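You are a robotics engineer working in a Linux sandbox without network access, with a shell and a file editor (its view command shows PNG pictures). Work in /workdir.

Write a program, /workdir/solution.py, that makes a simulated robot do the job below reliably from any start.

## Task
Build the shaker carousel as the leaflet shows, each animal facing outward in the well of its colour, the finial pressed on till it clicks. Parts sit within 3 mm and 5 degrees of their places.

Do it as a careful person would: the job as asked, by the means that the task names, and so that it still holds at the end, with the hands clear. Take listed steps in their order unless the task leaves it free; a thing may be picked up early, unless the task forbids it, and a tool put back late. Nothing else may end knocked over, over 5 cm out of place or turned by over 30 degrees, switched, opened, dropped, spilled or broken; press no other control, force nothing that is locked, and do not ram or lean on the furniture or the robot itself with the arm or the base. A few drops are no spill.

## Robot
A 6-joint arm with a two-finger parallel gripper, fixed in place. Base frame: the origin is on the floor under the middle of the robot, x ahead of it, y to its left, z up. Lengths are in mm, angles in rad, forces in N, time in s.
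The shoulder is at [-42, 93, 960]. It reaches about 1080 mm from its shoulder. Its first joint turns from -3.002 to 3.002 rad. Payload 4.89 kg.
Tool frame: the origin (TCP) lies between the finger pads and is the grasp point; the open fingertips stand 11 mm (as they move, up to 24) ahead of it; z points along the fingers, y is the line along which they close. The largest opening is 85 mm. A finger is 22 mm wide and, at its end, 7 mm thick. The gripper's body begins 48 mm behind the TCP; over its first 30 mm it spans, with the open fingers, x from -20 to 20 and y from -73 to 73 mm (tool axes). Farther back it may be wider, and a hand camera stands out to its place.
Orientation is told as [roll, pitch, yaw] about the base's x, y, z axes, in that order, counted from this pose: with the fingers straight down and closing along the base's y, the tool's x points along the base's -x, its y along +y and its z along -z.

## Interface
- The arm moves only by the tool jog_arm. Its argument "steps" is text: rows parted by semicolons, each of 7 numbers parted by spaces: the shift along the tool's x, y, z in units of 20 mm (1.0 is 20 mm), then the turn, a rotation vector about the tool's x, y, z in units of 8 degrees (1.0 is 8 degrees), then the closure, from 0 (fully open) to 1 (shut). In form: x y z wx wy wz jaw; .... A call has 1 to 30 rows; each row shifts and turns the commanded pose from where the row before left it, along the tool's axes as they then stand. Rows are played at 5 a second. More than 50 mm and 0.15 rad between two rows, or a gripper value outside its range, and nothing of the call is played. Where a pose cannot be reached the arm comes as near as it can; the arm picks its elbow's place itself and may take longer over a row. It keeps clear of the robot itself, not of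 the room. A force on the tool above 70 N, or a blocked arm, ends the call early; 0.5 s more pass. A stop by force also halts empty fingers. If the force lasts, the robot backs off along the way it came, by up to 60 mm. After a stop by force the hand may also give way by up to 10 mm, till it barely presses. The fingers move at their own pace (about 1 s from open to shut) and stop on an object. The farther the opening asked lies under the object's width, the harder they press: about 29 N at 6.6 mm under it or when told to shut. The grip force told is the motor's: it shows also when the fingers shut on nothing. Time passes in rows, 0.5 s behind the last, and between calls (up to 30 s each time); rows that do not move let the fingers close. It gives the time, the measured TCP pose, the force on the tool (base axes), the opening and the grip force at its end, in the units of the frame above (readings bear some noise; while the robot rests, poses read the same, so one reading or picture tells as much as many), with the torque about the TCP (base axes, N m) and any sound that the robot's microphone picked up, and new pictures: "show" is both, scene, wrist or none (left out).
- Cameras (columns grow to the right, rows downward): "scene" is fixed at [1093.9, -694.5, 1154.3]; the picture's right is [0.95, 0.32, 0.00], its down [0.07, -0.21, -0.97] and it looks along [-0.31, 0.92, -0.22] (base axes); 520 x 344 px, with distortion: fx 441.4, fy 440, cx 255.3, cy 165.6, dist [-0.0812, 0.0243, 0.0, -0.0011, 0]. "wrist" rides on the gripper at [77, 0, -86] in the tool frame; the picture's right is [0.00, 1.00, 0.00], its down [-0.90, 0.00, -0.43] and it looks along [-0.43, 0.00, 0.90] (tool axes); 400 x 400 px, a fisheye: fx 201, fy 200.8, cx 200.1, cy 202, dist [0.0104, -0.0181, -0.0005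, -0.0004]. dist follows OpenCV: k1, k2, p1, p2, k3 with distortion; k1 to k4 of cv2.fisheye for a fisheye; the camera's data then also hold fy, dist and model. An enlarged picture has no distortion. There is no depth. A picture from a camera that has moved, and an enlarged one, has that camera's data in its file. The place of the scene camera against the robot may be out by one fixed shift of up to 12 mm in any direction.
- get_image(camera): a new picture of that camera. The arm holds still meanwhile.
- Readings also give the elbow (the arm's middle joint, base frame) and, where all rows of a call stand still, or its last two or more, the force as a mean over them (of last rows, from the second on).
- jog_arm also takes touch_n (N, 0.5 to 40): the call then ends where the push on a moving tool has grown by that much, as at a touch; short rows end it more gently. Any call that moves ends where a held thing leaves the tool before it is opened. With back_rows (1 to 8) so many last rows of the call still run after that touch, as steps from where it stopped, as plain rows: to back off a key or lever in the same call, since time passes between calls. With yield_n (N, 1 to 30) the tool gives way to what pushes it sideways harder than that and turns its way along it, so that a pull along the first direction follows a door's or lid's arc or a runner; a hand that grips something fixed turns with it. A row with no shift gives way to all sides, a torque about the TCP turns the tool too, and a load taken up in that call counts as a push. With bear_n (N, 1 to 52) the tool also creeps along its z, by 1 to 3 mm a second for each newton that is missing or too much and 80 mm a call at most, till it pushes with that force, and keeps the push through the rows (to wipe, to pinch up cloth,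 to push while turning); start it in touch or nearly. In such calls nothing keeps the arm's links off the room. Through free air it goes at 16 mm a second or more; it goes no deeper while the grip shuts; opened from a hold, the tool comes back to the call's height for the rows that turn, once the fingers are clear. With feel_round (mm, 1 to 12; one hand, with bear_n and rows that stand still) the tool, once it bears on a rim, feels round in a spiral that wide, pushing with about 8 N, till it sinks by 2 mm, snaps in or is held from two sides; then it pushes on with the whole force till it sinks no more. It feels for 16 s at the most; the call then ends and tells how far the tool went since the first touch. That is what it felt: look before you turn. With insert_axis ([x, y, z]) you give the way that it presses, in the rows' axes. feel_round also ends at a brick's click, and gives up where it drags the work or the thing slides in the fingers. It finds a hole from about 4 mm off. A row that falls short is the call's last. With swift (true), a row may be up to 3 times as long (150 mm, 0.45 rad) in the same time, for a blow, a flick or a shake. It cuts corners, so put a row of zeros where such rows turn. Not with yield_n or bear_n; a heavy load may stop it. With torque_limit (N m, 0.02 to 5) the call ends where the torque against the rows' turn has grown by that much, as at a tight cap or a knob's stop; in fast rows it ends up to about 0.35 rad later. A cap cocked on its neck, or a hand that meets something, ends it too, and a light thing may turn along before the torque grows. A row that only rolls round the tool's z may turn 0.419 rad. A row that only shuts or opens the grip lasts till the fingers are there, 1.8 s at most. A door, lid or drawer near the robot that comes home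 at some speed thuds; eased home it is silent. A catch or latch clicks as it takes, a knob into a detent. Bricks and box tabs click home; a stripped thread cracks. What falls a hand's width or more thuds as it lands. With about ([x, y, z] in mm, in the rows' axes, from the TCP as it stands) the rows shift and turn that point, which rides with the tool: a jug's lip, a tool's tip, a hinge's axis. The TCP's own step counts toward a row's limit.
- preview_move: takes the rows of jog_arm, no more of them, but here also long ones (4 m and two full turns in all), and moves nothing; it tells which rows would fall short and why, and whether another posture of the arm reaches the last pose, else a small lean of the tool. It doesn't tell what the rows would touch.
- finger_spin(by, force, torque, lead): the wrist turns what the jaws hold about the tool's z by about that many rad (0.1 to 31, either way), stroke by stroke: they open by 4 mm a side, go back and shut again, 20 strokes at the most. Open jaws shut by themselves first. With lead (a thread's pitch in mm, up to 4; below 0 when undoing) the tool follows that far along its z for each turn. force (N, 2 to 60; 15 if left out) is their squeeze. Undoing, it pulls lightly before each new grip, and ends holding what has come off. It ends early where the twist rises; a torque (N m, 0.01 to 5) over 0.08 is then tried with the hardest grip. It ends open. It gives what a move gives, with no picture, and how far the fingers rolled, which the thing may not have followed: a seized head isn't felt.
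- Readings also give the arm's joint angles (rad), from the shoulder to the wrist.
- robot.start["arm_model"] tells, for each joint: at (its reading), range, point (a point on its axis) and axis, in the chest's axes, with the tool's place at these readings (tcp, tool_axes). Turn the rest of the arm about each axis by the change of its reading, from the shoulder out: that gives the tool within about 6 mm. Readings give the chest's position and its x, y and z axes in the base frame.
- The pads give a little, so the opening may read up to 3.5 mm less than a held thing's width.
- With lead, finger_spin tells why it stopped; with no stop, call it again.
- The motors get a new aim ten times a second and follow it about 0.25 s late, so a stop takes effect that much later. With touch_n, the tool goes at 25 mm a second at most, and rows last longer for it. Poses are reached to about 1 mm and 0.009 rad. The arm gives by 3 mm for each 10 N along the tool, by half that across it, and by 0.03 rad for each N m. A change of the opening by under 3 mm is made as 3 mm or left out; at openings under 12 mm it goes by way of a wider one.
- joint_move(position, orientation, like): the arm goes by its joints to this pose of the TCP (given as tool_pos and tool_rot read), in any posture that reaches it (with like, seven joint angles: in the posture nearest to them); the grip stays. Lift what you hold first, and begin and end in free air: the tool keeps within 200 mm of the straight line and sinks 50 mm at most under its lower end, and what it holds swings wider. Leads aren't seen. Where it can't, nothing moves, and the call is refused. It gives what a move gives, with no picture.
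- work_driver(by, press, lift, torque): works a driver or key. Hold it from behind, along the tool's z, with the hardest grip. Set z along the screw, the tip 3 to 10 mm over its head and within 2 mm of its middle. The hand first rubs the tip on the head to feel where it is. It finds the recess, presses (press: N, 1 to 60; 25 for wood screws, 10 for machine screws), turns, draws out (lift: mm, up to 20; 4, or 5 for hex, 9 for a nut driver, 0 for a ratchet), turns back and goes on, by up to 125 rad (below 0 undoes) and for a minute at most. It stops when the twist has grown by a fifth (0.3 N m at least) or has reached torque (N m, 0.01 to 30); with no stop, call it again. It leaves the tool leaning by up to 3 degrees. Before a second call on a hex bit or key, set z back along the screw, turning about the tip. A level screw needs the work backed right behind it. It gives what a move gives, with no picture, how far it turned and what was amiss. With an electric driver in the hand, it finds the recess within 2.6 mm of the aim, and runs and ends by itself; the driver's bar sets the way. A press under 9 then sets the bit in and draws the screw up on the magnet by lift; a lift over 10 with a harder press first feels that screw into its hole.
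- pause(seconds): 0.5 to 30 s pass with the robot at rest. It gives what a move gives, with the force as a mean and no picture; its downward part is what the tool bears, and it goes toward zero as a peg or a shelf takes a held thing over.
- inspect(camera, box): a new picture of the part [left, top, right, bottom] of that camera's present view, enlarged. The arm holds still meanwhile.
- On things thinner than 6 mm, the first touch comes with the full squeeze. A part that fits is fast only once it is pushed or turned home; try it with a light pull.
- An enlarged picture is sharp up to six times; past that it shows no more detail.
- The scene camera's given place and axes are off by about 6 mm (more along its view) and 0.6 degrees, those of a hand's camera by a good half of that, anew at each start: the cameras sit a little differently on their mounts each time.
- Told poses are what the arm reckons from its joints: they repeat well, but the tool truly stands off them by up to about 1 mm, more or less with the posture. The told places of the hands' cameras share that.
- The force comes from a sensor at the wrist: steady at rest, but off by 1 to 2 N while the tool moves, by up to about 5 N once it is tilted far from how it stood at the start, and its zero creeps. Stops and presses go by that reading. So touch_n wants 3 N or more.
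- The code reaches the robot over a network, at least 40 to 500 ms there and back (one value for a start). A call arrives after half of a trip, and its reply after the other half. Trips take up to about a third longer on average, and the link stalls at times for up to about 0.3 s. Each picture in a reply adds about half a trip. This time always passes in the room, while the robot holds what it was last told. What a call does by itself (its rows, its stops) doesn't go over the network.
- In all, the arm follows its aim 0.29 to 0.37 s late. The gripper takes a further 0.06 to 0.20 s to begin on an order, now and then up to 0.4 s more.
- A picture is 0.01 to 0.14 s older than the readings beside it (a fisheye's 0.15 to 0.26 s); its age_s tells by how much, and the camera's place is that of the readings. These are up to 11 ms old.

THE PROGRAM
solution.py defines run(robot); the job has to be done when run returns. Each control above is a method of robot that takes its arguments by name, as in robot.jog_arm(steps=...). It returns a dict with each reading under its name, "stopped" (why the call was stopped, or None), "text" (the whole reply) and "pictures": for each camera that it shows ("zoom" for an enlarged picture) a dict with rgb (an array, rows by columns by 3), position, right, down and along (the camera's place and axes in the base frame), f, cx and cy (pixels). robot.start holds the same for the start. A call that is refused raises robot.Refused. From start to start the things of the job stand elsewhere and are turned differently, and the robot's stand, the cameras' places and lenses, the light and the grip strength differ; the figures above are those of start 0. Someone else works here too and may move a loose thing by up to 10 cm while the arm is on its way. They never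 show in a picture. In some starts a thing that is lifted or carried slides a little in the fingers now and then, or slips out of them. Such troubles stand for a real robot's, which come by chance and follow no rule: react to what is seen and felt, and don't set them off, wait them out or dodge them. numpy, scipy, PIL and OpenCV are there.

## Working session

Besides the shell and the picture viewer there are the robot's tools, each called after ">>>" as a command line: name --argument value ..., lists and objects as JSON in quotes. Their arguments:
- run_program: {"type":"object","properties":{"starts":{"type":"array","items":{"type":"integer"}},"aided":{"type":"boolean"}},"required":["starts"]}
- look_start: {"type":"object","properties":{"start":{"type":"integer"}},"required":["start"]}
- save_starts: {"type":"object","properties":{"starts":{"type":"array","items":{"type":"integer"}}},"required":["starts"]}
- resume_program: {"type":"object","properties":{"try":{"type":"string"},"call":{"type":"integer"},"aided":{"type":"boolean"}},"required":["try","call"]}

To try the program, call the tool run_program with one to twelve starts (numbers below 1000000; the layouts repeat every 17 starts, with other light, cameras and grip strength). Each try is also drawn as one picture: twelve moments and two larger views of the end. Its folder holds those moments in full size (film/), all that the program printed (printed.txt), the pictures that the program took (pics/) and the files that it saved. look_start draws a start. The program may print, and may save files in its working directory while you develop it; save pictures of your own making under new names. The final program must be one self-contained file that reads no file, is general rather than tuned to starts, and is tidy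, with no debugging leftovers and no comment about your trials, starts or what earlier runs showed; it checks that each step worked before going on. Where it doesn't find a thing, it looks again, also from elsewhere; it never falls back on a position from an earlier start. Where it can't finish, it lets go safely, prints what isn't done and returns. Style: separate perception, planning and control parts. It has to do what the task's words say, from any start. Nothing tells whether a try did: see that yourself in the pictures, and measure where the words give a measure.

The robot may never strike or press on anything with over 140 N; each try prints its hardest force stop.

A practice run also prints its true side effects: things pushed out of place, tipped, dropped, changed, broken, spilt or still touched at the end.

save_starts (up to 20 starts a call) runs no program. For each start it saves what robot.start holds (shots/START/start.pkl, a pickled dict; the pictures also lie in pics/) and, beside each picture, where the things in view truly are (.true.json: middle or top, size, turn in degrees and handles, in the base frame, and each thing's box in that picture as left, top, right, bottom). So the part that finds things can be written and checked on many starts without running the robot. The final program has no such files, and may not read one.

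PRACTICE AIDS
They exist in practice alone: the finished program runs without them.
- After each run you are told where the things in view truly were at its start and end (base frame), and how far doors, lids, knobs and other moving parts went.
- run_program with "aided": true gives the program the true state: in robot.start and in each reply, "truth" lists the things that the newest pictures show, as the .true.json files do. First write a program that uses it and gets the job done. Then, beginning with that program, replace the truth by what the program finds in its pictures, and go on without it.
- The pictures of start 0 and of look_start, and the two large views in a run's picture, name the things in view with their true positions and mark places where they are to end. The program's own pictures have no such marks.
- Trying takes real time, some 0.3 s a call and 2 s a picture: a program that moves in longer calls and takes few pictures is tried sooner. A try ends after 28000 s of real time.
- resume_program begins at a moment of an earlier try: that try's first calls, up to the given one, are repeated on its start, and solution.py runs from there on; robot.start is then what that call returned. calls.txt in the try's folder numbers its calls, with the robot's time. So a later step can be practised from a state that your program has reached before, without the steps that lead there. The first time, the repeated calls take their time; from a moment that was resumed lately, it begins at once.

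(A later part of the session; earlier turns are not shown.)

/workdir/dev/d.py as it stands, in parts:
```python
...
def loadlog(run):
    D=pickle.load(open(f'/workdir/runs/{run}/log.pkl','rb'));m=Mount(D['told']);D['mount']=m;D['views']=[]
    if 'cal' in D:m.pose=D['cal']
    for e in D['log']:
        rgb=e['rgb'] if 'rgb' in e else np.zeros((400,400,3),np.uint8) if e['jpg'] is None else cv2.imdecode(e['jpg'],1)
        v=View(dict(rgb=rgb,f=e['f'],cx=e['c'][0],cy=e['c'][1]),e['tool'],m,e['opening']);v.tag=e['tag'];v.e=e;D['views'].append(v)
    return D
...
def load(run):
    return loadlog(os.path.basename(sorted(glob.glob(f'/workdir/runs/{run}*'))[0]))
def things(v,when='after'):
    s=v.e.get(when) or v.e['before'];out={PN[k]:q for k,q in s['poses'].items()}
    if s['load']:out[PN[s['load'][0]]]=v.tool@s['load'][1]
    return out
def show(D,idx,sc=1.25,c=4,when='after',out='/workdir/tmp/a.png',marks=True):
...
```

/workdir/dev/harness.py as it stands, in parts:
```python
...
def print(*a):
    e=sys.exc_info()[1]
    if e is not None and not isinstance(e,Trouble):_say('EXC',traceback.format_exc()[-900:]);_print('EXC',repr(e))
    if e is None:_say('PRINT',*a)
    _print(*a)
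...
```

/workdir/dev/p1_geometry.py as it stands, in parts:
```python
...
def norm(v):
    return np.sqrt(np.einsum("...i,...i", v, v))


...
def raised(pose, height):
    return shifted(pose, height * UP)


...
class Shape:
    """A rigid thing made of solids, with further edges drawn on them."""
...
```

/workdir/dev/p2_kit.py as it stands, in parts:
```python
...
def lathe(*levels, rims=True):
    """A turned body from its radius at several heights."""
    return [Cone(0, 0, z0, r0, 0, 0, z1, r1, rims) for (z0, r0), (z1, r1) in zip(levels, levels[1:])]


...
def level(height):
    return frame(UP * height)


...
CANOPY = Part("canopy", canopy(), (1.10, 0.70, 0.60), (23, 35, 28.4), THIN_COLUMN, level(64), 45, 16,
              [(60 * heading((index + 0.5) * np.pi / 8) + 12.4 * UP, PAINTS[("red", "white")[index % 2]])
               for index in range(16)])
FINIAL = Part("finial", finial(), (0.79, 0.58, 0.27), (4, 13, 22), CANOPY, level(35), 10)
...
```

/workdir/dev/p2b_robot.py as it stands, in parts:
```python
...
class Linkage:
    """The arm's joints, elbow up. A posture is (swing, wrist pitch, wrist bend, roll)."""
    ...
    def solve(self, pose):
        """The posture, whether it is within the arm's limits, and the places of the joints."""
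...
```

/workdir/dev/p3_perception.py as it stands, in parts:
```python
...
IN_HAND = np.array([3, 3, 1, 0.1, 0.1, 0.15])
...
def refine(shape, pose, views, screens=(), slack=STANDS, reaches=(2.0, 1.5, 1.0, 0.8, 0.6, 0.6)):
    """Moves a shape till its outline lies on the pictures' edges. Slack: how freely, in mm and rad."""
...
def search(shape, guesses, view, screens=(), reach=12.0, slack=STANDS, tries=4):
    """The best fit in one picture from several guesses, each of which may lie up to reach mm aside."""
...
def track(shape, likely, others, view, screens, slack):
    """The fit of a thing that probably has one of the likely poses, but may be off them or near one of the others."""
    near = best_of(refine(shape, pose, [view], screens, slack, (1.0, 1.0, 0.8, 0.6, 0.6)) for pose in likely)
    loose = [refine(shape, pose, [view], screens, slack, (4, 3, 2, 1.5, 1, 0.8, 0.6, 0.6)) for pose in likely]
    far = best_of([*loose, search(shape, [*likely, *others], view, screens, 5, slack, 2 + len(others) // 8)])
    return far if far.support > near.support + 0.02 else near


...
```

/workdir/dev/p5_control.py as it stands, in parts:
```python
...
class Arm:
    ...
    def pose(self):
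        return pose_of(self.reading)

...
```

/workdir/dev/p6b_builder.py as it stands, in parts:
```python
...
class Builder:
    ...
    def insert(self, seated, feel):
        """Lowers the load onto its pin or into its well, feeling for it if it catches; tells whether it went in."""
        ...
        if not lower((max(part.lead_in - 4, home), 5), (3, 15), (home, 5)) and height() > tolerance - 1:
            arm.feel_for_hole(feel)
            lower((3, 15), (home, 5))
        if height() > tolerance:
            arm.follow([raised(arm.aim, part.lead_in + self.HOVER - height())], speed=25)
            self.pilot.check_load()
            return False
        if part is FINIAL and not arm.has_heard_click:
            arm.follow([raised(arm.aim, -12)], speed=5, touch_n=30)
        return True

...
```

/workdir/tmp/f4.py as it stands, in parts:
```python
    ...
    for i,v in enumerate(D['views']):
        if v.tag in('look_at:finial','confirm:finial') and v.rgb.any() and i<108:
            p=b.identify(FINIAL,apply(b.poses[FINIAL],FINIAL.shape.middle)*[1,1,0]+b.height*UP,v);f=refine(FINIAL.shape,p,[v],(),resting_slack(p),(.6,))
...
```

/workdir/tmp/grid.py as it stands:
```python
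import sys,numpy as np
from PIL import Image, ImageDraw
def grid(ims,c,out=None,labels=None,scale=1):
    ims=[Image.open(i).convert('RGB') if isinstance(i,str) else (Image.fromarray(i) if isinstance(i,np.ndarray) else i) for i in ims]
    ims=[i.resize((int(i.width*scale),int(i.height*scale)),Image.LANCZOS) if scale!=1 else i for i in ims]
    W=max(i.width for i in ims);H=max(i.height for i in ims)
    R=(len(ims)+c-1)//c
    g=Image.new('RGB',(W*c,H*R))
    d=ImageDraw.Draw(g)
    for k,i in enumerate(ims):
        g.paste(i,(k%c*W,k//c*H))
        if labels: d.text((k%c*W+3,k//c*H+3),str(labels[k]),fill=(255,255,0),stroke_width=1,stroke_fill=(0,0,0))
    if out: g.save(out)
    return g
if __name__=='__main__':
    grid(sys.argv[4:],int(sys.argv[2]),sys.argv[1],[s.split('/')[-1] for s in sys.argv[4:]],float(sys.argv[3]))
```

```bash
cd /workdir; dev/sh 020_start41 107,110,111,125 1.2 4;  sed -n '/=== add canopy/,/=== add finial/p' runs/020_start41/log.txt | cut -c1-230 
```

```text
[353 p102   55s] === add canopy
[353 p102   55s] transfer canopy ('lean 0 dir -120 open 44', [0.0, 0.0, 46.9])
[354 p102   55s] jog_arm 2  [600.5, 101.1, 1038.5] F [-0.7, -0.1, 0.2] w 44.5 
[355 p102   55s] jog_arm 23  [813.1, -365.4, 878.6] F [-0.2, -0.6, 0.2] w 44.5 
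[356 p103   55s] picture confirm:canopy
[356 p103   55s]    track confirm canopy sup 0.64 at [ 811.9 -365.4  740.3] d [ 0.  -0.2 -0.2] rot [ 0. -0. -0.]
[356 p103   55s]    refine confirm canopy sup 0.60 at [ 812.  -365.3  740.3] d [ 0.1  0.1 -0. ] rot [ 0. -0.  0.]
[357 p103   56s] jog_arm 4  [812.2, -365.2, 812.1] F [-0.1, -0.3, 0.2] w 44.5 
[358 p103   56s] jog_arm 6 touch_n=6 [812.2, -365.4, 787.2] F [0.3, 0.1, 0.7] w 44.5 
[359 p103   56s] jog_arm 2  [812.2, -365.4, 787.3] F [0.4, 0.1, 1.0] w 27.5 
[360 p103   56s] jog_arm 5  [811.9, -364.9, 816.5] F [-0.4, 0.1, -0.9] w 27.5 
[361 p104   56s] picture measure_load:canopy
[361 p104   56s]    track measure_load  sup 0.54 at [ 811.7 -364.9  769.9] d [-0.1 -0.1  0.4] rot [ 0.1  0.  -0.2]
[362 p104   56s] jog_arm 30  [594.7, 99.2, 1142.0] F [2.6, 0.5, -1.8] w 27.5 
[363 p104   56s] jog_arm 1  [594.8, 99.1, 1141.9] F [2.3, 0.5, -2.0] w 27.5 
[364 p105   56s] picture look_at:thin column
[364 p105   56s]    track measure_built thin column sup 0.64 at [599.7 101.  892.5] d [-0.7 -0.2  0.3] rot [ 0.  -0.1 -0.1]
[365 p105   56s] jog_arm 11  [599.9, 101.3, 1066.2] F [0.1, -0.4, -0.6] w 27.5 
[366 p106   56s] picture line_up:canopy
[366 p106   56s]    track holds_as_before  sup 0.53 at [ 600.2  100.8 1019.6] d [ 0.1 -0.  -0.1] rot [ 0. -0.  0.]
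[367 p106   56s] jog_arm 5 touch_n=5 [600.0, 101.0, 1052.5] F [-0.7, -0.2, -0.8] w 27.5 
[368 p106   56s] jog_arm 9 touch_n=3.5 [600.0, 101.1, 1044.1] F [-0.2, -0.7, -0.3] w 27.5 
[369 p106   56s] jog_arm 13 touch_n=3.5 [600.5, 101.3, 1006.5] F [-0.6, -0.1, -0.9] w 27.5 
[370 p106   56s] jog_arm 6 touch_n=3.5 [600.6, 101.0, 1003.4] F [0.1, -0.1, 0.7] w 27.5 stopped in row 6: TOUCH (line)
[371 p106   56s] jog_arm 2  [600.6, 101.0, 1003.5] F [0.1, 0.1, 0.5] w 27.5 
[372 p106   56s] jog_arm 2  [600.6, 101.0, 1003.5] F [0.0, -0.1, 0.2] w 44.2 
[373 p106   56s] jog_arm 4  [600.5, 101.1, 1028.8] F [0.0, 0.0, 0.2] w 44.2 
[374 p107   56s] picture check:canopy
[374 p107   57s]    track sits_right canopy sup 0.57 at [600.7 101.2 956.8] d [1.2 0.2 0.3] rot [ 0.1 -0.   0. ]
[374 p107   57s]   CHECK canopy True [ 0.6 -1.   0.3] [ 0.1 45.3]
[374 p107   57s] === add finial
```

View /workdir/tmp/a.png

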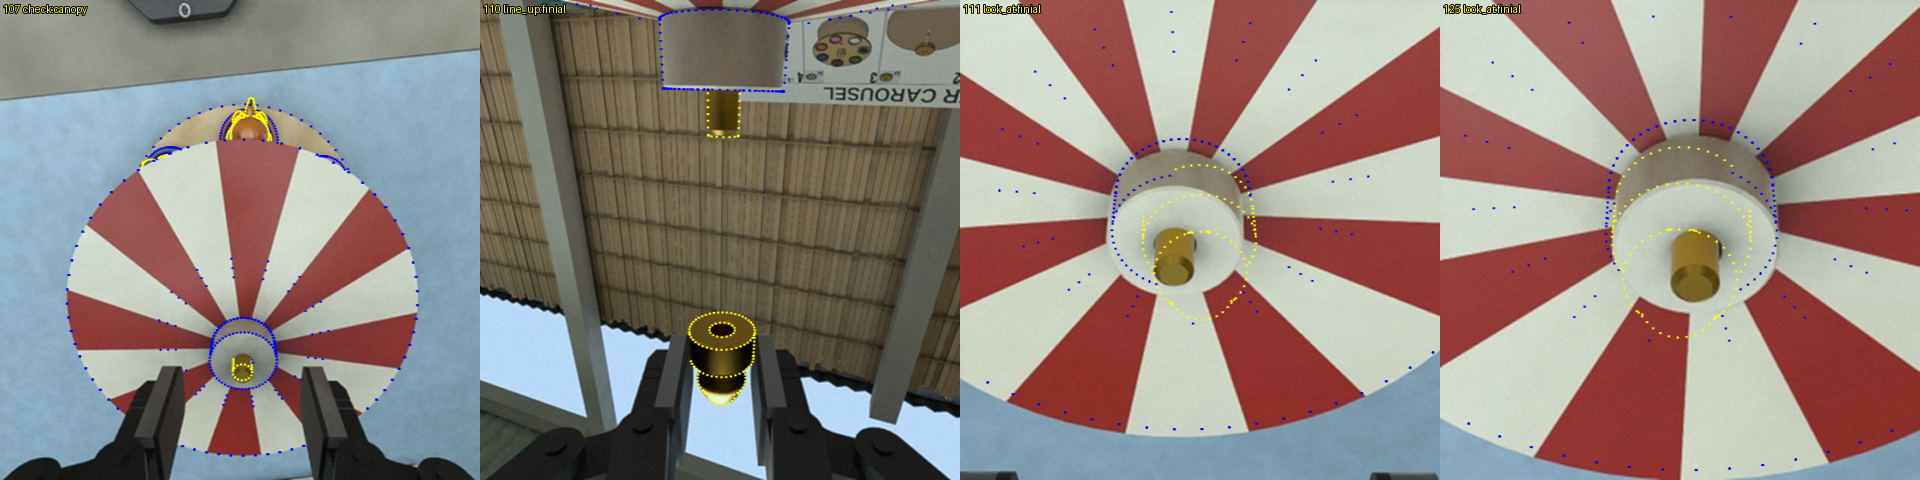

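```bash
cd /workdir; cat > tmp/g1.py <<'E'
import sys;sys.path.insert(0,'/workdir/dev')
from d import *
D=load('020_start43');L=Linkage(D['start'])
print(D['start']['arm_model'])
v=D['views'][137]
for dz in (0,20,40,52,70,100):
    p=raised(v.tool,dz);po,ok,j=L.solve(p);k=j[1]-L.shoulder
    print(dz,po,ok,norm(k),j[0])
print(v.e['truth'][:3])
E
python3 tmp/g1.py; grep -n "" runs/020_start43/calls.txt | sed -n 454,457p | cut -c1-900
```

```text
{'at': [1.09258, -0.00122, 0.0, 1.83434, 1.83225, 1.57045, 1.09293], 'range': [[-2.96706, 2.96706], [-1.65806, 1.95477], [0.0, 0.0], [0.03491, 2.86234], [-1.15192, 4.76475], [-2.96706, 2.96706], [-3.05433, 3.05433]], 'point': [[60.0, 0.0, 0.0], [-62.5, 63.5, 0.0], [-62.5, 63.5, 0.0], [53.6, 2.8, 425.0], [227.8, 338.9, 323.3], [115.0, 397.3, 323.3], [160.9, 486.1, 223.3]], 'axis': [[0.0, 0.0, 1.0], [-0.8879, 0.4601, 0.0], [0.0, 0.0, 0.0], [-0.8879, 0.4601, 0.0], [0.8879, -0.4601, 0.0], [-0.4601, -0.8879, 0.0009], [-0.0007, -0.0007, -1.0]], 'slides': [False, False, False, False, False, False, False], 'tcp': [160.8, 486.0, 81.2], 'tool_axes': [[-1.0, 0.0002, 0.0007], [0.0002, 1.0, -0.0007], [-0.0007, -0.0007, -1.0]]}
0 [ 0.57 -0.25  1.54 -3.  ] True 802.4836459401471 [ 376.99  203.77 1156.62]
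20 [ 0.57 -0.25  1.54 -3.  ] False 808.6200536857783 [ 380.23  205.85 1149.06]
40 [ 0.57 -0.25  1.54 -3.  ] False 815.2010674945114 [ 387.88  210.76 1129.56]
52 [ 0.57 -0.25  1.54 -3.  ] False 819.3586601586821 [ 394.6   215.07 1109.89]
70 [ 0.57 -0.25  1.54 -3.  ] False 825.8827787745006 [ 391.96  213.38 1117.96]
100 [ 0.57 -0.25  1.54 -3.  ] False 837.5034018488466 [ 387.35  210.42 1131.  ]
[{'name': 'carousel foot', 'centre': [577.0, 458.0, 778.0], 'size': [190.0, 190.0, 76.0], 'yaw': -41.0, 'tilt': 0, 'foot_top_z': [740.0, 816.0]}, {'name': 'brass bearing', 'centre': [577.0, 458.0, 765.0], 'size': [42.0, 42.0, 10.0], 'yaw': -105.0, 'tilt': 0, 'foot_top_z': [760.0, 770.0]}, {'name': 'large tray', 'centre': [577.0, 458.0, 784.0], 'size': [226.0, 226.0, 28.0], 'yaw': -154.0, 'tilt': 0, 'foot_top_z': [770.0, 798.0]}]
454:454 1151.8 s inspect
455:455 1154.7 s jog_arm
456:456 1156.3 s jog_arm
457:457 1157.7 s jog_arm
```

```bash
cd /workdir; grep -n "TROUBLE" runs/019*/log.txt runs/020*/log.txt | grep -v "cannot be looked\|cannot be taken\|arm was stopped" | cut -c1-150; sed -n '/=== add pink pig/,/=== add brown bear/p' runs/020_start56/log.txt | grep -v "picture sweep" | grep -Ev "jog_arm (9|1[0-9]|30|2[0-9])  .*w 4[0-9.]* $" | cut -c1-200 | head -60
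```

```text
runs/019_start39/log.txt:153:[ 97 p39   16s] TROUBLE the fingers did not close on the large tray
runs/020_start35/log.txt:123:[ 82 p36   15s] TROUBLE the bearing has slipped out of the fingers
runs/020_start40/log.txt:238:[156 p55   24s] TROUBLE the green owl does not sit right in the fingers
runs/020_start40/log.txt:243:[158 p56   24s] TROUBLE the green owl does not sit right in the fingers
runs/020_start40/log.txt:474:[313 p98   44s] TROUBLE the fingers did not close on the yellow hen
runs/020_start41/log.txt:620:[398 p112   59s] TROUBLE the finial does not sit right
runs/020_start43/log.txt:151:[ 96 p41   18s] TROUBLE the bearing does not sit right
runs/020_start56/log.txt:266:[168 p56   30s] TROUBLE the pink pig does not sit right in the fingers
runs/020_start56/log.txt:271:[170 p57   31s] TROUBLE the pink pig does not sit right in the fingers
runs/020_start56/log.txt:369:[240 p77   41s] TROUBLE the black cat did not come free
runs/020_start56/log.txt:374:[242 p78   42s] TROUBLE the black cat does not sit right in the fingers
[160 p54   28s] === add pink pig
[160 p54   30s] transfer pink pig ('lean 0 dir -142 open 43', [0.0, 0.0, 40.0])
[161 p54   30s] jog_arm 2  [529.0, 650.7, 881.2] F [-0.5, -0.2, -0.7] w 43.2 
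[163 p55   30s] picture confirm:pink pig
[163 p55   30s]    track confirm pink pig sup 0.37 at [764.9 456.  740.2] d [ 0.3 -0.1 -0. ] rot [-0.   0.   2.2]
[163 p55   30s]    refine confirm pink pig sup 0.37 at [764.8 456.  740.1] d [-0.1  0.  -0.1] rot [ 0.  -0.  -0.4]
[164 p55   30s] jog_arm 3  [765.0, 455.7, 821.9] F [-0.3, -1.0, 0.2] w 43.2 
[165 p55   30s] jog_arm 9 touch_n=6 [764.5, 455.4, 780.4] F [-0.6, -1.0, -0.2] w 43.2 
[166 p55   30s] jog_arm 2  [764.6, 455.5, 780.9] F [-0.4, -0.8, 1.4] w 24.8 
[167 p55   30s] jog_arm 5  [764.9, 455.1, 810.6] F [-0.1, 0.0, -1.6] w 24.8 
[168 p56   30s] picture measure_load:pink pig
[168 p56   30s]    track measure_load  sup 0.24 at [768.2 454.5 769.2] d [ 3.1 -1.1 -0.6] rot [3.3 0.9 6.9]
[168 p56   30s]    search measure_load  sup 0.29 at [769.4 453.7 766.7] d [-0.2 -1.1  0.5] rot [-1.2 -1.9  5.7]
[168 p56   30s] TROUBLE the pink pig does not sit right in the fingers
[169 p56   30s] jog_arm 23  [750.9, 160.9, 821.1] F [-0.8, -1.1, -0.9] w 24.8 
[170 p57   30s] picture measure_load:pink pig
[170 p57   30s]    track measure_load  sup 0.23 at [755.1 158.6 780.4] d [ 4.  -2.7  0.1] rot [ 3.8 -0.4  8.1]
[170 p57   31s]    search measure_load  sup 0.27 at [755.5 158.2 780. ] d [ 0.2 -1.3 -0.6] rot [0.7 2.2 0.1]
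[170 p57   31s] TROUBLE the pink pig does not sit right in the fingers
[171 p57   31s] jog_arm 10 touch_n=4 [749.5, 160.3, 785.4] F [-0.6, -0.7, -0.5] w 24.8 
[172 p57   31s] jog_arm 10 touch_n=4 [749.6, 160.5, 780.8] F [-0.4, -0.9, 0.2] w 24.8 stopped in row 9: TOUCH (line)
[173 p57   31s] jog_arm 2  [749.6, 160.5, 780.8] F [-0.8, -1.0, 0.1] w 24.8 
[174 p57   31s] jog_arm 2  [749.6, 160.5, 780.8] F [-0.7, -1.1, -0.4] w 43.2 
[175 p57   31s] jog_arm 5  [749.5, 160.3, 821.3] F [-0.6, 0.0, -0.1] w 43.2 
[177 p58   31s] picture look_at:pink pig
[177 p58   31s]    search identify pink pig sup 0.37 at [754.6 157.6 740.2] d [ 4.6 -3.4 -0. ] rot [ 0.  0. -4.]
[177 p58   32s]    search identify pink pig sup 0.19 at [770.  146.1 757.4] d [ 2.2 -2.  -1.5] rot [-0.3 -0.7  1. ]
[197 p68   36s] === add pink pig
[197 p68   36s] transfer pink pig ('lean 0 dir -180 open 43', [0.0, 0.0, 40.0])
[198 p68   36s] jog_arm 2  [871.2, -121.0, 1079.9] F [-0.9, -0.5, -0.1] w 43.2 
[200 p68   36s] jog_arm 6  [755.8, 157.4, 877.4] F [-0.5, -0.5, 0.0] w 43.2 
[201 p69   36s] picture confirm:pink pig
[201 p69   36s]    track confirm pink pig sup 0.40 at [754.7 157.4 740.2] d [ 0.1 -0.2 -0. ] rot [-0.   0.   0.2]
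[201 p69   36s]    refine confirm pink pig sup 0.37 at [754.6 157.6 740.2] d [-0.1  0.1 -0. ] rot [-0.   0.  -0.1]
[202 p69   36s] jog_arm 3  [754.7, 157.5, 821.1] F [-0.7, -0.8, 0.3] w 43.2 
[203 p69   36s] jog_arm 9 touch_n=6 [755.0, 157.6, 780.7] F [-1.0, -0.6, -0.2] w 43.2 
[204 p69   36s] jog_arm 2  [754.9, 157.6, 780.3] F [-0.3, 0.1, 1.6] w 25.1 
[205 p69   36s] jog_arm 5  [754.6, 157.7, 809.8] F [-1.3, -0.4, -1.0] w 25.1 
[206 p70   36s] picture measure_load:pink pig
[206 p70   36s]    track measure_load  sup 0.40 at [753.4 158.5 769.9] d [-0.8  0.9  0.3] rot [ 0.2  2.5 -0.4]
[206 p70   36s]    search measure_load  sup 0.40 at [753.4 158.5 769.9] d [-0.8  0.9  0.3] rot [ 0.2  2.5 -0.4]
[207 p70   37s] jog_arm 30  [369.4, 596.8, 909.7] F [-0.6, -0.8, -0.7] w 25.1 
[208 p70   37s] jog_arm 4  [369.5, 596.8, 839.5] F [-1.5, -0.7, -0.7] w 25.1 
[209 p71   37s] picture line_up:pink pig
[209 p71   37s]    track holds_as_before  sup 0.41 at [369.1 597.1 800. ] d [-0.2  0.2  0.4] rot [-0.5 -0.1 -0.3]
[209 p71   37s]    track measure_built large tray sup 0.48 at [455.6 606.9 770.6] d [-0.3  0.2  0.4] rot [ 0.1 -0.   0.2]
[210 p71   37s] jog_arm 5 touch_n=5 [371.1, 598.1, 826.5] F [-1.2, -0.2, 0.2] w 25.1 
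[211 p71   37s] jog_arm 9 touch_n=3.5 [371.2, 598.1, 818.6] F [-1.0, -0.3, 0.0] w 25.1 
[212 p71   37s] jog_arm 2 touch_n=3.5 [371.2, 598.4, 817.3] F [-0.6, -0.2, 1.6] w 25.1 
[213 p71   37s] jog_arm 2  [371.2, 598.4, 817.2] F [-0.9, -0.4, 1.2] w 43.2 
[214 p71   37s] jog_arm 5  [371.1, 598.1, 860.1] F [-1.1, -1.1, -1.3] w 43.2 
[215 p72   37s] picture check:pink pig
[215 p72   37s]    track measure_built large tray sup 0.51 at [456.  606.8 770.3] d [ 0.4 -0.   0.1] rot [0.  0.  0.2]
[215 p72   38s]    track sits_right pink pig sup 0.43 at [370.3 598.3 777.2] d [-1.1  0.2  0.4] rot [ 0.   0.  -0.9]
[215 p72   38s]   CHECK pink pig True [ 1.1 -0.3  0.4] [ 0.  -0.8]
[215 p72   38s] === add brown bear
```

```bash
cd /workdir; sed -n '/=== add black cat/,/=== add orange fox/p' runs/020_start56/log.txt | grep -v "picture sweep" | cut -c1-200 | head -22; sed -n '/=== add green owl/,/=== add pink/p' runs/020_start40/log.txt | cut -c1-200 | head -28; sed -n '/=== add bearing/,/=== add large/p' runs/020_start43/log.txt | cut -c1-200 | head -48;  python3 - <<'E'
import sys;sys.path.insert(0,'/workdir/dev')
from d import *
show(load('020_start56'),[55,56,76,77,78],sc=1.0,c=5,out='/workdir/tmp/a.png')
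show(load('020_start40'),[54,55,56,57],sc=1.0,c=5,out='/workdir/tmp/b.png')
a,b=cv2.imread('tmp/a.png'),cv2.imread('tmp/b.png');w=max(a.shape[1],b.shape[1])
cv2.imwrite('tmp/a.png',np.vstack([np.pad(x,((0,0),(0,w-x.shape[1]),(0,0))) for x in (a,b)]))
E
```

```text
[232 p76   40s] === add black cat
[232 p76   40s] transfer black cat ('lean 0 dir -165 open 53', [0.0, 0.0, 37.1])
[233 p76   40s] jog_arm 2  [535.7, 577.7, 886.4] F [-0.9, -0.5, 0.0] w 52.9 
[234 p76   40s] jog_arm 20  [536.6, 384.3, 874.7] F [-1.0, -0.5, 1.1] w 52.9 
[235 p77   40s] picture confirm:black cat
[235 p77   40s]    track confirm black cat sup 0.45 at [535.8 384.3 740. ] d [-0.3 -0.1 -0.1] rot [-0.   0.   0.1]
[235 p77   40s]    refine confirm black cat sup 0.46 at [536.1 384.3 739.8] d [ 0.3  0.  -0.2] rot [-0.  0. -0.]
[236 p77   41s] jog_arm 1  [536.6, 384.5, 856.8] F [-0.2, -0.4, 0.6] w 52.9 
[237 p77   41s] jog_arm 17 touch_n=6 [537.0, 384.6, 776.8] F [-1.0, -0.3, 1.0] w 52.9 
[238 p77   41s] jog_arm 2  [537.0, 384.6, 776.9] F [-1.2, -0.6, 1.2] w 32.7 
[239 p77   41s] jog_arm 5  [536.6, 384.6, 806.9] F [-0.6, -0.8, -0.5] w 25.7 stopped in row 5: the held thing left the tool (meas)
[240 p77   41s] jog_arm 2  [536.6, 384.6, 806.8] F [-0.5, -0.6, -0.4] w 25.7 
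[240 p77   41s] TROUBLE the black cat did not come free
[241 p77   41s] jog_arm 13  [542.3, 340.5, 817.1] F [-1.4, -1.2, -0.5] w 25.1 
[242 p78   41s] picture measure_load:black cat
[242 p78   41s]    track measure_load  sup 0.16 at [537.  336.4 779.7] d [-4.5 -3.8 -0.3] rot [ 0.8 -5.   5.1]
[242 p78   42s]    search measure_load  sup 0.23 at [541.4 339.7 765.9] d [-3.  -3.4 -1.3] rot [-0.1 -0.7 -0. ]
[242 p78   42s] TROUBLE the black cat does not sit right in the fingers
[243 p78   42s] jog_arm 9 touch_n=4 [541.8, 341.6, 806.8] F [-0.6, 0.3, 1.4] w 25.1 stopped in row 4: TOUCH (line)
[244 p78   42s] jog_arm 2  [541.8, 341.6, 806.8] F [-0.9, 0.1, 0.7] w 25.1 
[245 p78   42s] jog_arm 2  [541.8, 341.6, 806.8] F [-0.8, -0.2, 0.3] w 52.4 
[246 p78   42s] jog_arm 8  [541.8, 341.5, 886.7] F [-0.6, -0.8, -0.1] w 52.9 
[148 p53   22s] === add green owl
[148 p53   23s] transfer green owl ('lean 0 dir -202 open 52', [0.0, 0.0, 39.2])
[149 p53   23s] jog_arm 2  [478.3, 701.3, 885.3] F [-0.5, 0.2, 0.2] w 52.4 
[150 p53   23s] jog_arm 25  [735.2, 266.3, 874.9] F [-0.2, 0.4, 0.9] w 52.4 
[151 p54   23s] picture confirm:green owl
[151 p54   23s]    track confirm green owl sup 0.51 at [733.7 266.2 739.7] d [-0.   0.4 -0.1] rot [-0.   0.  -1.6]
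[151 p54   23s]    refine confirm green owl sup 0.52 at [733.7 265.8 739.7] d [-0.  -0.4 -0.1] rot [-0.   0.   1.5]
[152 p54   23s] jog_arm 2  [733.5, 266.1, 846.0] F [0.0, 0.0, 0.7] w 52.4 
[153 p54   23s] jog_arm 14 touch_n=6 [733.8, 266.2, 778.4] F [-0.4, 0.2, 0.4] w 52.4 
[154 p54   23s] jog_arm 2  [733.8, 266.3, 778.7] F [-0.4, -0.2, 0.8] w 32.8 
[155 p54   23s] jog_arm 5  [733.5, 266.2, 808.6] F [-0.1, 0.3, -0.6] w 29.3 
[156 p55   23s] picture measure_load:green owl
[156 p55   23s]    track measure_load  sup 0.16 at [732.7 265.6 769.3] d [-0.7 -0.1 -0.3] rot [0.  0.2 1.2]
[156 p55   24s]    search measure_load  sup 0.23 at [733.4 266.1 762.5] d [ 0.1 -3.9  0.7] rot [ 2.1  5.8 -0.2]
[156 p55   24s] TROUBLE the green owl does not sit right in the fingers
[157 p55   24s] jog_arm 13  [711.9, 240.7, 819.1] F [-0.3, 0.2, -0.3] w 29.3 
[158 p56   24s] picture measure_load:green owl
[158 p56   24s]    track measure_load  sup 0.17 at [712.3 241.2 779.7] d [ 0.4  1.  -0.4] rot [ 1.5  1.1 -3.2]
[158 p56   24s]    search measure_load  sup 0.27 at [712.1 241.1 772.2] d [ 0.6 -3.4 -0.1] rot [ 2.2  5.6 -0.3]
[158 p56   24s] TROUBLE the green owl does not sit right in the fingers
[159 p56   24s] jog_arm 10 touch_n=4 [711.5, 240.5, 806.8] F [0.1, 0.5, 0.8] w 29.3 stopped in row 5: TOUCH (line)
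[160 p56   24s] jog_arm 2  [711.5, 240.4, 806.8] F [0.0, 0.1, 0.5] w 29.3 
[161 p56   24s] jog_arm 2  [711.5, 240.4, 806.8] F [0.1, 0.0, 0.5] w 51.9 
[162 p56   24s] jog_arm 7  [711.0, 240.3, 873.4] F [0.0, 0.3, -0.2] w 51.9 
[163 p56   24s] jog_arm 7  [717.2, 194.2, 895.8] F [-0.3, 0.1, 0.3] w 51.9 
[164 p57   24s] picture look_at:green owl
[164 p57   25s]    search identify green owl sup 0.54 at [711.8 237.5 739.9] d [ 0.5 -2.4 -0.1] rot [-0. -0.  3.]
[165 p57   25s] jog_arm 22  [461.9, 714.8, 1081.5] F [0.0, 0.1, 0.3] w 51.9 
[ 74 p35   16s] === add bearing
[ 74 p35   16s] transfer bearing ('lean 0 dir 45 open 58', [0.0, 0.0, 24.9])
[ 75 p35   16s] jog_arm 2  [303.4, 714.5, 920.0] F [1.1, -0.8, 0.5] w 58.4 
[ 76 p35   16s] jog_arm 26  [374.2, 504.6, 875.5] F [0.6, -0.2, 0.6] w 58.4 
[ 77 p36   16s] picture confirm:bearing
[ 77 p36   16s]    track confirm bearing sup 0.71 at [374.6 504.4 739.6] d [ 0.6 -0.3 -0.2] rot [-0. -0. -0.]
[ 77 p36   16s]    refine confirm bearing sup 0.66 at [374.2 504.6 739.5] d [-0.4  0.3 -0.1] rot [-0.  -0.  -0.2]
[ 78 p36   16s] jog_arm 5  [374.1, 505.0, 783.8] F [1.1, -0.2, 1.2] w 58.4 
[ 79 p36   16s] jog_arm 4 touch_n=6 [374.2, 505.0, 764.8] F [0.8, 0.2, 1.2] w 58.4 
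[ 80 p36   17s] jog_arm 2  [374.1, 505.0, 764.8] F [0.5, 0.3, 1.1] w 41.6 
[ 81 p36   17s] jog_arm 5  [373.9, 504.9, 794.5] F [0.7, 0.3, -1.2] w 41.6 
[ 82 p37   17s] picture measure_load:bearing
[ 82 p37   17s]    track measure_load  sup 0.63 at [374.2 505.3 769.7] d [0.2 0.7 0.5] rot [ 0.1 -0.1 -0. ]
[ 83 p37   17s] jog_arm 18  [579.5, 458.4, 859.2] F [0.4, 0.5, 0.0] w 41.6 
[ 84 p38   17s] picture line_up:bearing
[ 84 p38   17s]    track holds_as_before  sup 0.52 at [580.2 458.7 834. ] d [ 0.2 -0.  -0.4] rot [-0.   1.9  0. ]
[ 84 p38   17s]    track measure_built foot sup 0.73 at [579.3 459.2 740.1] d [-0.  -0.2  0.1] rot [ 0.   0.1 -0.2]
[ 85 p38   17s] jog_arm 5 touch_n=5 [578.4, 459.4, 845.2] F [0.8, 0.4, -0.4] w 41.6 
[ 86 p38   17s] jog_arm 9 touch_n=3.5 [578.7, 459.4, 836.4] F [1.0, -0.5, -0.1] w 41.6 
[ 87 p38   17s] jog_arm 17 touch_n=3.5 [578.9, 459.5, 820.3] F [1.2, 0.5, -0.9] w 41.6 stopped in row 8: TOUCH (line)
[ 88 p38   17s] jog_arm 2  [578.9, 459.5, 820.6] F [0.8, 0.2, -0.5] w 41.6 
[ 89 p38   17s] jog_arm 10 bear_n=8 feel_round=4 [574.3, 455.1, 782.1] F [7.6, 9.8, 2.4] w 40.3 went: [-4.5, -4.3, -2.3]
[ 90 p38   17s] jog_arm 2  [574.3, 455.2, 782.1] F [0.3, 0.5, 0.6] w 58.0 
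[ 91 p38   17s] jog_arm 3  [571.9, 451.8, 800.0] F [0.7, -0.1, 0.9] w 58.4 
[ 92 p39   17s] picture check:bearing
[ 92 p39   17s]    track sits_right bearing sup 0.61 at [577.1 456.3 759.7] d [-2.2 -2.9 -0.4] rot [-0.   0.   0.3]
[ 92 p39   17s]   CHECK bearing False [-2.3 -2.9 -0.4] [  0. -22.]
[ 93 p39   17s] jog_arm 10  [523.4, 409.0, 912.9] F [0.1, 0.5, 0.3] w 58.4 
[ 94 p40   17s] picture look_at:bearing
[ 94 p40   17s]    track sits_right bearing sup 0.56 at [577.6 456.7 759.4] d [-1.7 -2.5 -0.7] rot [-0.1  0.2  0.5]
[ 94 p40   17s]   CHECK bearing False [-1.8 -2.5 -0.7] [  0.2 -21.5]
[ 95 p40   18s] jog_arm 16  [614.1, 396.4, 912.2] F [-0.6, -0.3, 0.1] w 58.0 
[ 96 p41   18s] picture look_at:bearing
[ 96 p41   18s]    track sits_right bearing sup 0.56 at [576.7 456.3 760. ] d [-2.6 -3.  -0.1] rot [ 0.1 -0.  -0.5]
[ 96 p41   18s]   CHECK bearing False [-2.7 -2.9 -0.1] [  0.1 -22. ]
[ 96 p41   18s] TROUBLE the bearing does not sit right
[ 97 p41   18s] jog_arm 2  [614.1, 396.4, 912.3] F [-0.6, -0.3, 0.1] w 58.0 
[ 98 p41   18s] jog_arm 1  [614.1, 396.4, 912.3] F [-0.5, -0.3, 0.2] w 58.0 
[ 99 p41   18s] jog_arm 27  [698.0, 515.0, 1080.4] F [0.2, -0.4, 0.6] w 58.0 
[100 p42   18s] picture sweep:
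[101 p42   18s] jog_arm 10  [499.7, 532.0, 1080.4] F [0.3, -0.4, 0.7] w 58.0 
[102 p43   18s] picture sweep:
[103 p43   18s] jog_arm 10  [446.5, 723.0, 1080.0] F [0.6, -0.5, 0.7] w 58.0 
[104 p44   18s] picture sweep:
[105 p44   18s] jog_arm 10  [258.7, 660.9, 1079.8] F [0.4, -0.3, 0.2] w 58.0 
[106 p45   18s] picture sweep:
[107 p45   18s] jog_arm 10  [135.0, 816.7, 1080.8] F [0.8, -0.7, 1.1] w 58.0 
[108 p46   18s] picture sweep:
```

View /workdir/tmp/a.png

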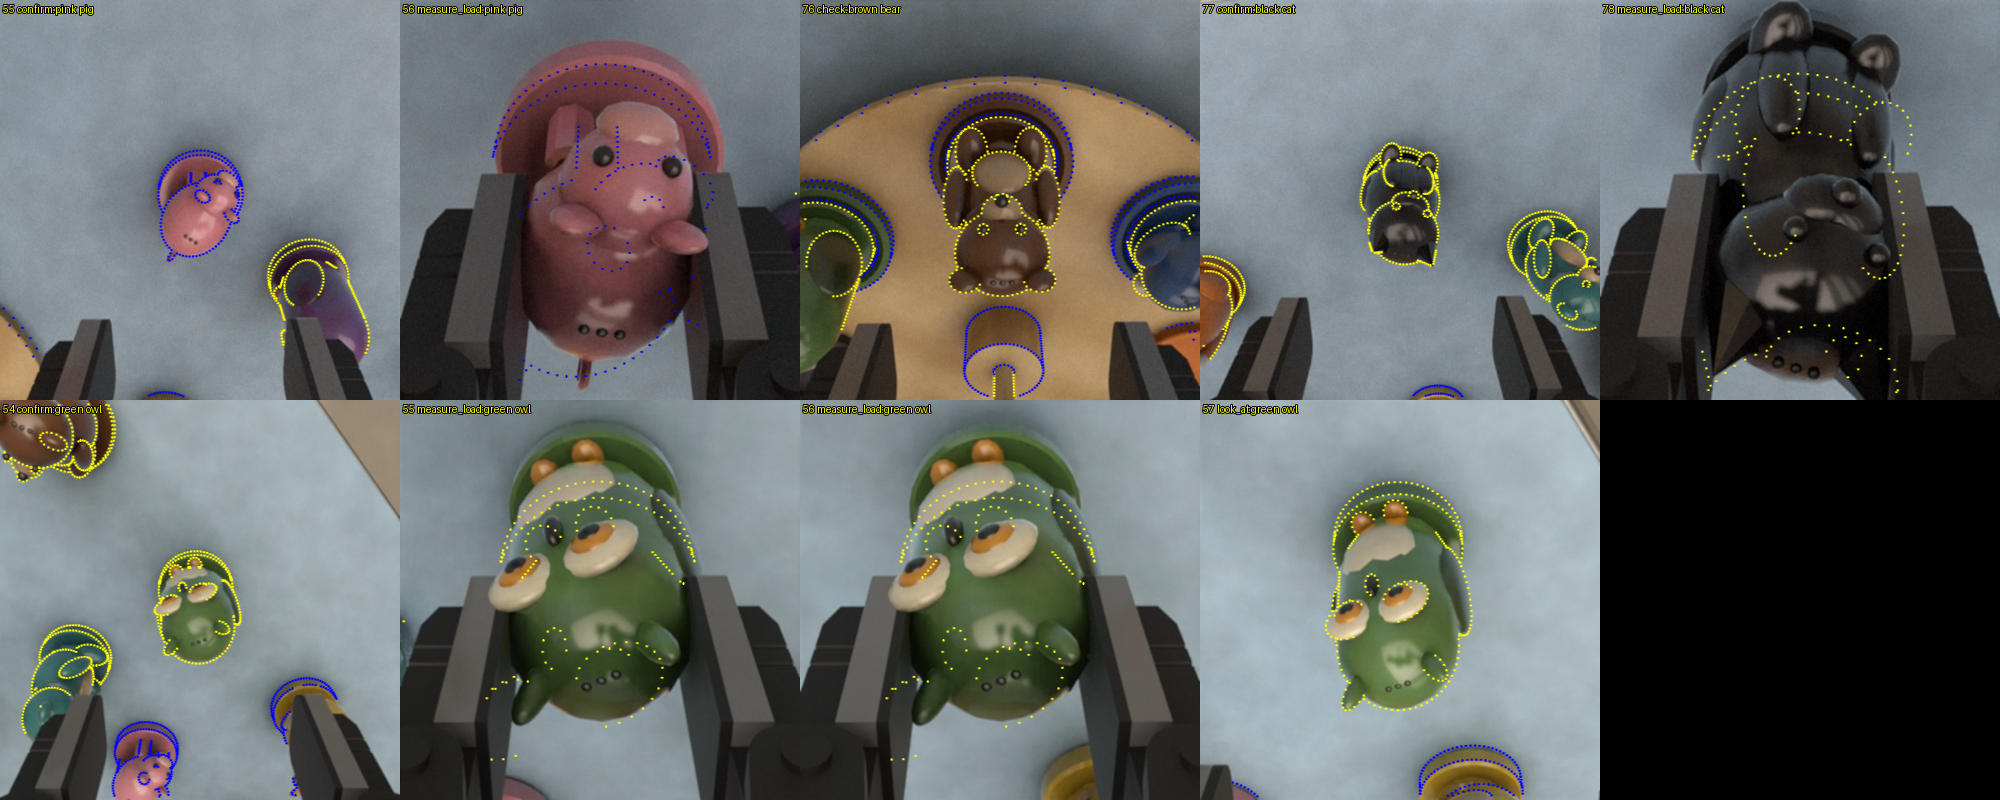

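```bash
cd /workdir; cat > tmp/g2.py <<'E'
import sys;sys.path.insert(0,'/workdir/dev')
from d import *
import re
for r in sorted(glob.glob('/workdir/runs/019*')+glob.glob('/workdir/runs/020*')):
    if not os.path.exists(r+'/log.pkl'):continue
    D=loadlog(os.path.basename(r))
    for i,v in enumerate(D['views']):
        if v.tag=='line_up:finial':
            b,a=things(v,'before'),things(v,'after');R=v.tool[:3,:3]
            dc=(a[CANOPY][:3,3]-b[CANOPY][:3,3])@R
            pin=refine(Shape(lathe((0,14.2),(13.3,14.2))+lathe((13.3,3.8),(23.2,3.8))),b[CANOPY]@level(21.4),[v],(),np.array([10,10,.5,.004,.004,.01]))
            f=track(FINIAL.shape,[a[FINIAL]],[],v,(),IN_HAND)
            c=[x for x in D['views'][:i] if x.tag=='confirm:finial'][-1];m=[x for x in D['views'][:i] if x.tag=='measure_load:finial'][-1]
            l0=m.e['before']['load'][1];l1=m.e['after']['load'][1]
            t=open(r+'/log.txt').read();t=t[t.index('=== add finial'):];t=t[:t.index('look_at:finial')]
            z=[l for l in t.split('\n') if 'touch_n=30' in l][0]
            pos=np.array(eval(re.search(r'(\[[^\]]*\]) F',z.split('touch_n=30')[1]).group(1)))
            z0=[l for l in t.split('\n') if 'touch_n=5' in l][0];p0=np.array(eval(re.search(r'(\[[^\]]*\]) F',z0.split('touch_n=5')[1]).group(1)))
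            z1=[l for l in t.split('\n') if 'touch_n=3.5' in l][-1];p1=np.array(eval(re.search(r'(\[[^\]]*\]) F',z1.split('touch_n=3.5')[1]).group(1)))
            print(os.path.basename(r),'canopy d(tool)',dc.round(1),'hub',((pin.pose@level(-21.4))[:3,3]-b[CANOPY][:3,3])@R,round(pin.support,2),'load d',(l1-l0)[:3,3].round(1),'again',((f.pose-a[FINIAL])[:3,3]@R).round(1),'moved on entry',((p1-p0)@R).round(1),'feel' in t,'snap' in t)
E
python3 tmp/g2.py
```

```text
019_start17 canopy d(tool) [ 1.   0.2 -0.1] hub [1.08 0.19 0.23] 0.47 load d [-1.   0.3 -0.2] again [-1.1 -0.1  1.9] moved on entry [10.9 -0.  -0.2] False False
019_start36 canopy d(tool) [1.5 0.1 2.2] hub [ 0.33 -0.32 -2.08] 0.33 load d [-1.4  1.   0.5] again [-0.2 -0.1  0.4] moved on entry [10.4  0.5 -4.1] True True
019_start36 canopy d(tool) [-0.4 -0.5 -2.7] hub [-0.38 -0.52 -2.97] 0.45 load d [-1.4  1.   0.5] again [-0.5 -0.1  0.7] moved on entry [10.4  0.6 -3.9] True True
020_start38 canopy d(tool) [ 0.9 -0.8 -0. ] hub [-0.   -0.35 -2.46] 0.27 load d [-1.4  0.4  1. ] again [-0.3 -0.2  0.7] moved on entry [10.4  0.  -0.1] False TrueTraceback (most recent call last):
  File "/workdir/tmp/g2.py", line 16, in <module>
    z=[l for l in t.split('\n') if 'touch_n=30' in l][0]
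      ~~~~~~~~~~~~~~~~~~~~~~~~~~~~~~~~~~~~~~~~~~~~~~~^^^
IndexError: list index out of range
```

```bash
cd /workdir; sed -i '/touch_n=30/d' tmp/g2.py; python3 tmp/g2.py; for r in runs/019_start17 runs/019_start36 runs/020_start38 runs/020_start40 runs/020_start56; do echo $r; sed -n '/line_up:finial/,/CHECK finial/p' $r/log.txt | grep -v picture | cut -c17-190; done
```

```text
019_start17 canopy d(tool) [ 1.   0.2 -0.1] hub [1.08 0.19 0.23] 0.47 load d [-1.   0.3 -0.2] again [-1.1 -0.1  1.9] moved on entry [10.9 -0.  -0.2] False False
019_start36 canopy d(tool) [1.5 0.1 2.2] hub [ 0.33 -0.32 -2.08] 0.33 load d [-1.4  1.   0.5] again [-0.2 -0.1  0.4] moved on entry [10.4  0.5 -4.1] True True
019_start36 canopy d(tool) [-0.4 -0.5 -2.7] hub [-0.38 -0.52 -2.97] 0.45 load d [-1.4  1.   0.5] again [-0.5 -0.1  0.7] moved on entry [10.4  0.6 -3.9] True True
020_start38 canopy d(tool) [ 0.9 -0.8 -0. ] hub [-0.   -0.35 -2.46] 0.27 load d [-1.4  0.4  1. ] again [-0.3 -0.2  0.7] moved on entry [10.4  0.  -0.1] False True
runs/019_start17
    track holds_as_before  sup 0.55 at [ 565.1  639.6 1057.5] d [1.3 1.3 1.1] rot [-0.1  0.9  0. ]
    track measure_built canopy sup 0.49 at [563.3 636.4 955.4] d [ 1.   1.  -0.9] rot [ 0.2  0.1 -2.8]
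 jog_arm 14 touch_n=5 [549.2, 623.7, 1017.7] F [0.2, -1.4, 1.6] w 21.6 
 jog_arm 9 touch_n=3.5 [549.2, 623.7, 1009.7] F [0.7, -1.8, 2.0] w 21.6 
 jog_arm 2 touch_n=3.5 [549.2, 623.6, 1006.8] F [0.8, -1.7, 4.2] w 21.6 
 jog_arm 6 touch_n=3.5 [549.2, 623.5, 1006.8] F [1.2, -1.4, 4.1] w 21.6 stopped in row 4: TOUCH (line)
 jog_arm 2  [549.2, 623.5, 1006.8] F [1.1, -1.3, 3.7] w 21.6 
 jog_arm 13 touch_n=30 [549.1, 623.4, 1001.8] F [0.8, -1.3, 16.2] w 21.6 
 jog_arm 2  [549.1, 623.5, 1002.1] F [-0.1, -1.7, 1.9] w 37.6 
 jog_arm 8  [549.0, 624.2, 1074.2] F [0.2, -1.6, 1.9] w 37.6 
 jog_arm 16  [555.6, 596.4, 1119.2] F [-0.3, 0.7, 0.1] w 37.6 
    track sits_right finial sup 0.57 at [563.5 638.2 990.6] d [0.1 1.7 0.3] rot [-0.  -0.   0.4]
   CHECK finial True [ 1.5 -0.7  0.3] [  0.  -67.2]
runs/019_start36
    track holds_as_before  sup 0.60 at [ 504.4  553.8 1063.1] d [0.3 0.2 0.1] rot [ 0.2 -0.4 -0. ]
    track measure_built canopy sup 0.48 at [505.8 556.4 955.7] d [ 1.8  2.2 -1.1] rot [0.2 0.4 1.2]
 jog_arm 14 touch_n=5 [493.3, 542.2, 1016.9] F [1.7, -0.4, -1.9] w 22.1 
 jog_arm 9 touch_n=3.5 [493.5, 542.5, 1015.2] F [1.8, -0.2, -1.0] w 22.1 stopped in row 6: TOUCH (line)
 jog_arm 2  [493.4, 542.5, 1015.2] F [2.0, -0.6, -1.4] w 22.1 
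 jog_arm 10 bear_n=8 feel_round=4 [493.2, 541.6, 1015.0] F [1.0, 0.1, 4.8] w 22.1 went: [0.1, -0.4, 0.0]
 jog_arm 3 touch_n=3.5 [493.3, 541.8, 1014.9] F [2.0, -0.5, -1.9] w 22.1 stopped in row 3: TOUCH (line)
 jog_arm 2  [493.3, 541.6, 1014.8] F [1.4, -0.2, -3.3] w 22.1 
 jog_arm 4  [493.2, 541.8, 1031.0] F [1.6, -0.9, -3.8] w 22.1 
 jog_arm 2  [493.2, 541.9, 1030.8] F [1.6, -0.3, -3.8] w 22.1 
 jog_arm 8  [493.9, 541.8, 1072.3] F [0.4, -0.3, -2.1] w 22.1 
    track holds_as_before  sup 0.59 at [ 507.2  556.9 1060.3] d [0.4 0.2 0.4] rot [-0.3  0.9  0. ]
    track measure_built canopy sup 0.50 at [504.4 554.1 956. ] d [-1.4 -2.3 -0.7] rot [ 0.1  0.1 -2.7]
 jog_arm 15 touch_n=5 [490.2, 539.4, 1016.8] F [1.5, -0.4, -3.2] w 22.1 
 jog_arm 9 touch_n=3.5 [490.3, 539.7, 1009.5] F [2.2, -0.7, -2.3] w 22.1 
 jog_arm 2 touch_n=3.5 [490.4, 539.8, 1006.6] F [2.1, -0.3, -0.9] w 22.1 
 jog_arm 6 touch_n=3.5 [490.4, 539.9, 1006.4] F [2.0, 0.1, -0.4] w 22.1 stopped in row 3: TOUCH (line)
 jog_arm 2  [490.4, 539.9, 1006.5] F [2.1, -0.8, -1.2] w 22.1 
 jog_arm 13 touch_n=30 [490.2, 538.9, 1004.6] F [2.3, 0.3, 21.9] w 22.1 heard: snap
 jog_arm 2  [490.2, 538.9, 1004.7] F [2.1, -1.1, -2.8] w 38.4 
 jog_arm 9  [490.5, 539.8, 1084.2] F [2.0, -0.2, -2.1] w 38.4 
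 jog_arm 15  [479.0, 524.5, 1125.2] F [1.5, 0.6, -1.4] w 38.4 
    track sits_right finial sup 0.58 at [505.3 554.9 991.2] d [0.8 0.8 0.1] rot [ 0.1  0.  -0.5]
   CHECK finial True [ 1.1 -0.5  0.1] [  0.1 -23. ]
runs/020_start38
    track holds_as_before  sup 0.59 at [ 416.3  566.7 1059.3] d [0.6 0.3 0.2] rot [-0.4 -0.1 -0. ]
    track measure_built canopy sup 0.49 at [415.  565.2 955.5] d [ 0.4 -0.2 -0.8] rot [-0.  -0.1 -2.1]
 jog_arm 13 touch_n=5 [400.6, 552.7, 1017.3] F [-4.4, -0.1, 0.3] w 21.7 
 jog_arm 9 touch_n=3.5 [400.9, 552.9, 1008.6] F [-4.0, 0.5, -1.1] w 21.7 
 jog_arm 2 touch_n=3.5 [400.6, 552.9, 1006.8] F [-3.7, 0.5, 1.9] w 21.7 
 jog_arm 6 touch_n=3.5 [400.6, 552.7, 1006.9] F [-3.6, 0.6, 0.9] w 21.7 stopped in row 4: TOUCH (line)
 jog_arm 2  [400.6, 552.7, 1007.0] F [-4.2, 0.4, 0.7] w 21.7 
 jog_arm 13 touch_n=30 [400.5, 552.9, 1001.7] F [-3.3, -0.1, 17.0] w 21.7 heard: snap
 jog_arm 2  [400.5, 552.8, 1001.7] F [-4.2, -0.2, 0.0] w 37.6 
 jog_arm 8  [401.1, 553.5, 1076.1] F [-4.6, 0.0, -0.2] w 37.6 
 jog_arm 15  [386.1, 545.3, 1115.0] F [-0.6, -0.3, -0.8] w 37.6 
    track sits_right finial sup 0.60 at [416.  566.8 990.6] d [1.  1.6 0.1] rot [ 0.  -0.   0.1]
   CHECK finial True [ 1.2 -1.5  0.1] [  0.  -67.4]
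runs/020_start40
    track holds_as_before  sup 0.54 at [ 516.1  626.  1057.6] d [1.  1.1 0.8] rot [ 0.2  0.  -0. ]
    track measure_built canopy sup 0.51 at [517.3 626.6 955. ] d [ 2.   2.4 -0.7] rot [-0.1  0.   6.2]
 jog_arm 15 touch_n=5 [508.3, 609.9, 1016.6] F [-1.5, -0.4, 2.9] w 21.6 
 jog_arm 9 touch_n=3.5 [508.1, 610.4, 1008.8] F [-1.5, -0.4, 2.7] w 21.6 
 jog_arm 2 touch_n=3.5 [508.0, 610.2, 1005.9] F [-1.8, -0.5, 4.4] w 21.6 
 jog_arm 6 touch_n=3.5 [507.6, 610.1, 1005.8] F [-1.6, -0.4, 4.4] w 21.6 stopped in row 4: TOUCH (line)
 jog_arm 2  [507.6, 610.1, 1005.8] F [-1.7, -0.7, 4.2] w 21.6 
 jog_arm 13 touch_n=30 [507.0, 610.3, 1002.9] F [-2.1, -0.7, 23.2] w 21.6 heard: snap
 jog_arm 2  [507.6, 611.1, 1002.2] F [-1.1, -0.3, 2.8] w 37.7 
 jog_arm 9  [508.4, 611.0, 1084.9] F [-1.1, -0.2, 2.5] w 37.7 
 jog_arm 15  [490.8, 594.7, 1120.8] F [-0.5, -0.2, 0.9] w 37.7 
    track sits_right finial sup 0.59 at [516.6 626.1 990. ] d [-0.7 -0.6 -0.1] rot [ 0.1 -0.   0.2]
   CHECK finial True [-0.9  0.3 -0.1] [0.1 0.4]
runs/020_start56
    track holds_as_before  sup 0.56 at [ 454.8  608.1 1062.1] d [0.2 0.3 0.1] rot [ 0.3 -0.6 -0. ]
    track measure_built canopy sup 0.48 at [454.9 606.8 955.9] d [ 0.3  0.9 -0.3] rot [-0.2 -0.2 -2.3]
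 jog_arm 14 touch_n=5 [441.4, 594.5, 1018.4] F [-3.6, -0.2, -2.1] w 21.6 
 jog_arm 9 touch_n=3.5 [441.3, 594.7, 1010.1] F [-2.5, -0.6, -0.8] w 21.6 
 jog_arm 2 touch_n=3.5 [441.2, 594.6, 1008.6] F [-2.8, -0.5, 1.7] w 21.6 
 jog_arm 6 touch_n=3.5 [441.1, 594.5, 1008.7] F [-3.9, 0.7, 0.1] w 21.6 stopped in row 3: TOUCH (line)
 jog_arm 2  [441.1, 594.4, 1008.7] F [-3.6, 0.8, -0.1] w 21.6 
 jog_arm 13 touch_n=30 [441.6, 594.5, 1006.6] F [-2.1, 0.9, 21.3] w 21.6 heard: snap
 jog_arm 2  [441.7, 594.6, 1006.6] F [-2.6, -0.1, -0.9] w 38.3 
 jog_arm 8  [441.8, 594.7, 1080.7] F [-2.9, -0.3, -1.6] w 38.3 
 jog_arm 15  [437.9, 579.9, 1120.0] F [-1.4, -0.1, 0.2] w 38.3 
    track sits_right finial sup 0.59 at [455.6 607.1 991. ] d [0.9 0.3 0.1] rot [ 0.  -0.   0.7]
   CHECK finial True [ 0.8 -0.4  0.1] [0.  0.4]Traceback (most recent call last):
  File "/workdir/tmp/g2.py", line 16, in <module>
    z0=[l for l in t.split('\n') if 'touch_n=5' in l][0];p0=np.array(eval(re.search(r'(\[[^\]]*\]) F',z0.split('touch_n=5')[1]).group(1)))
       ~~~~~~~~~~~~~~~~~~~~~~~~~~~~~~~~~~~~~~~~~~~~~~^^^
IndexError: list index out of range
```

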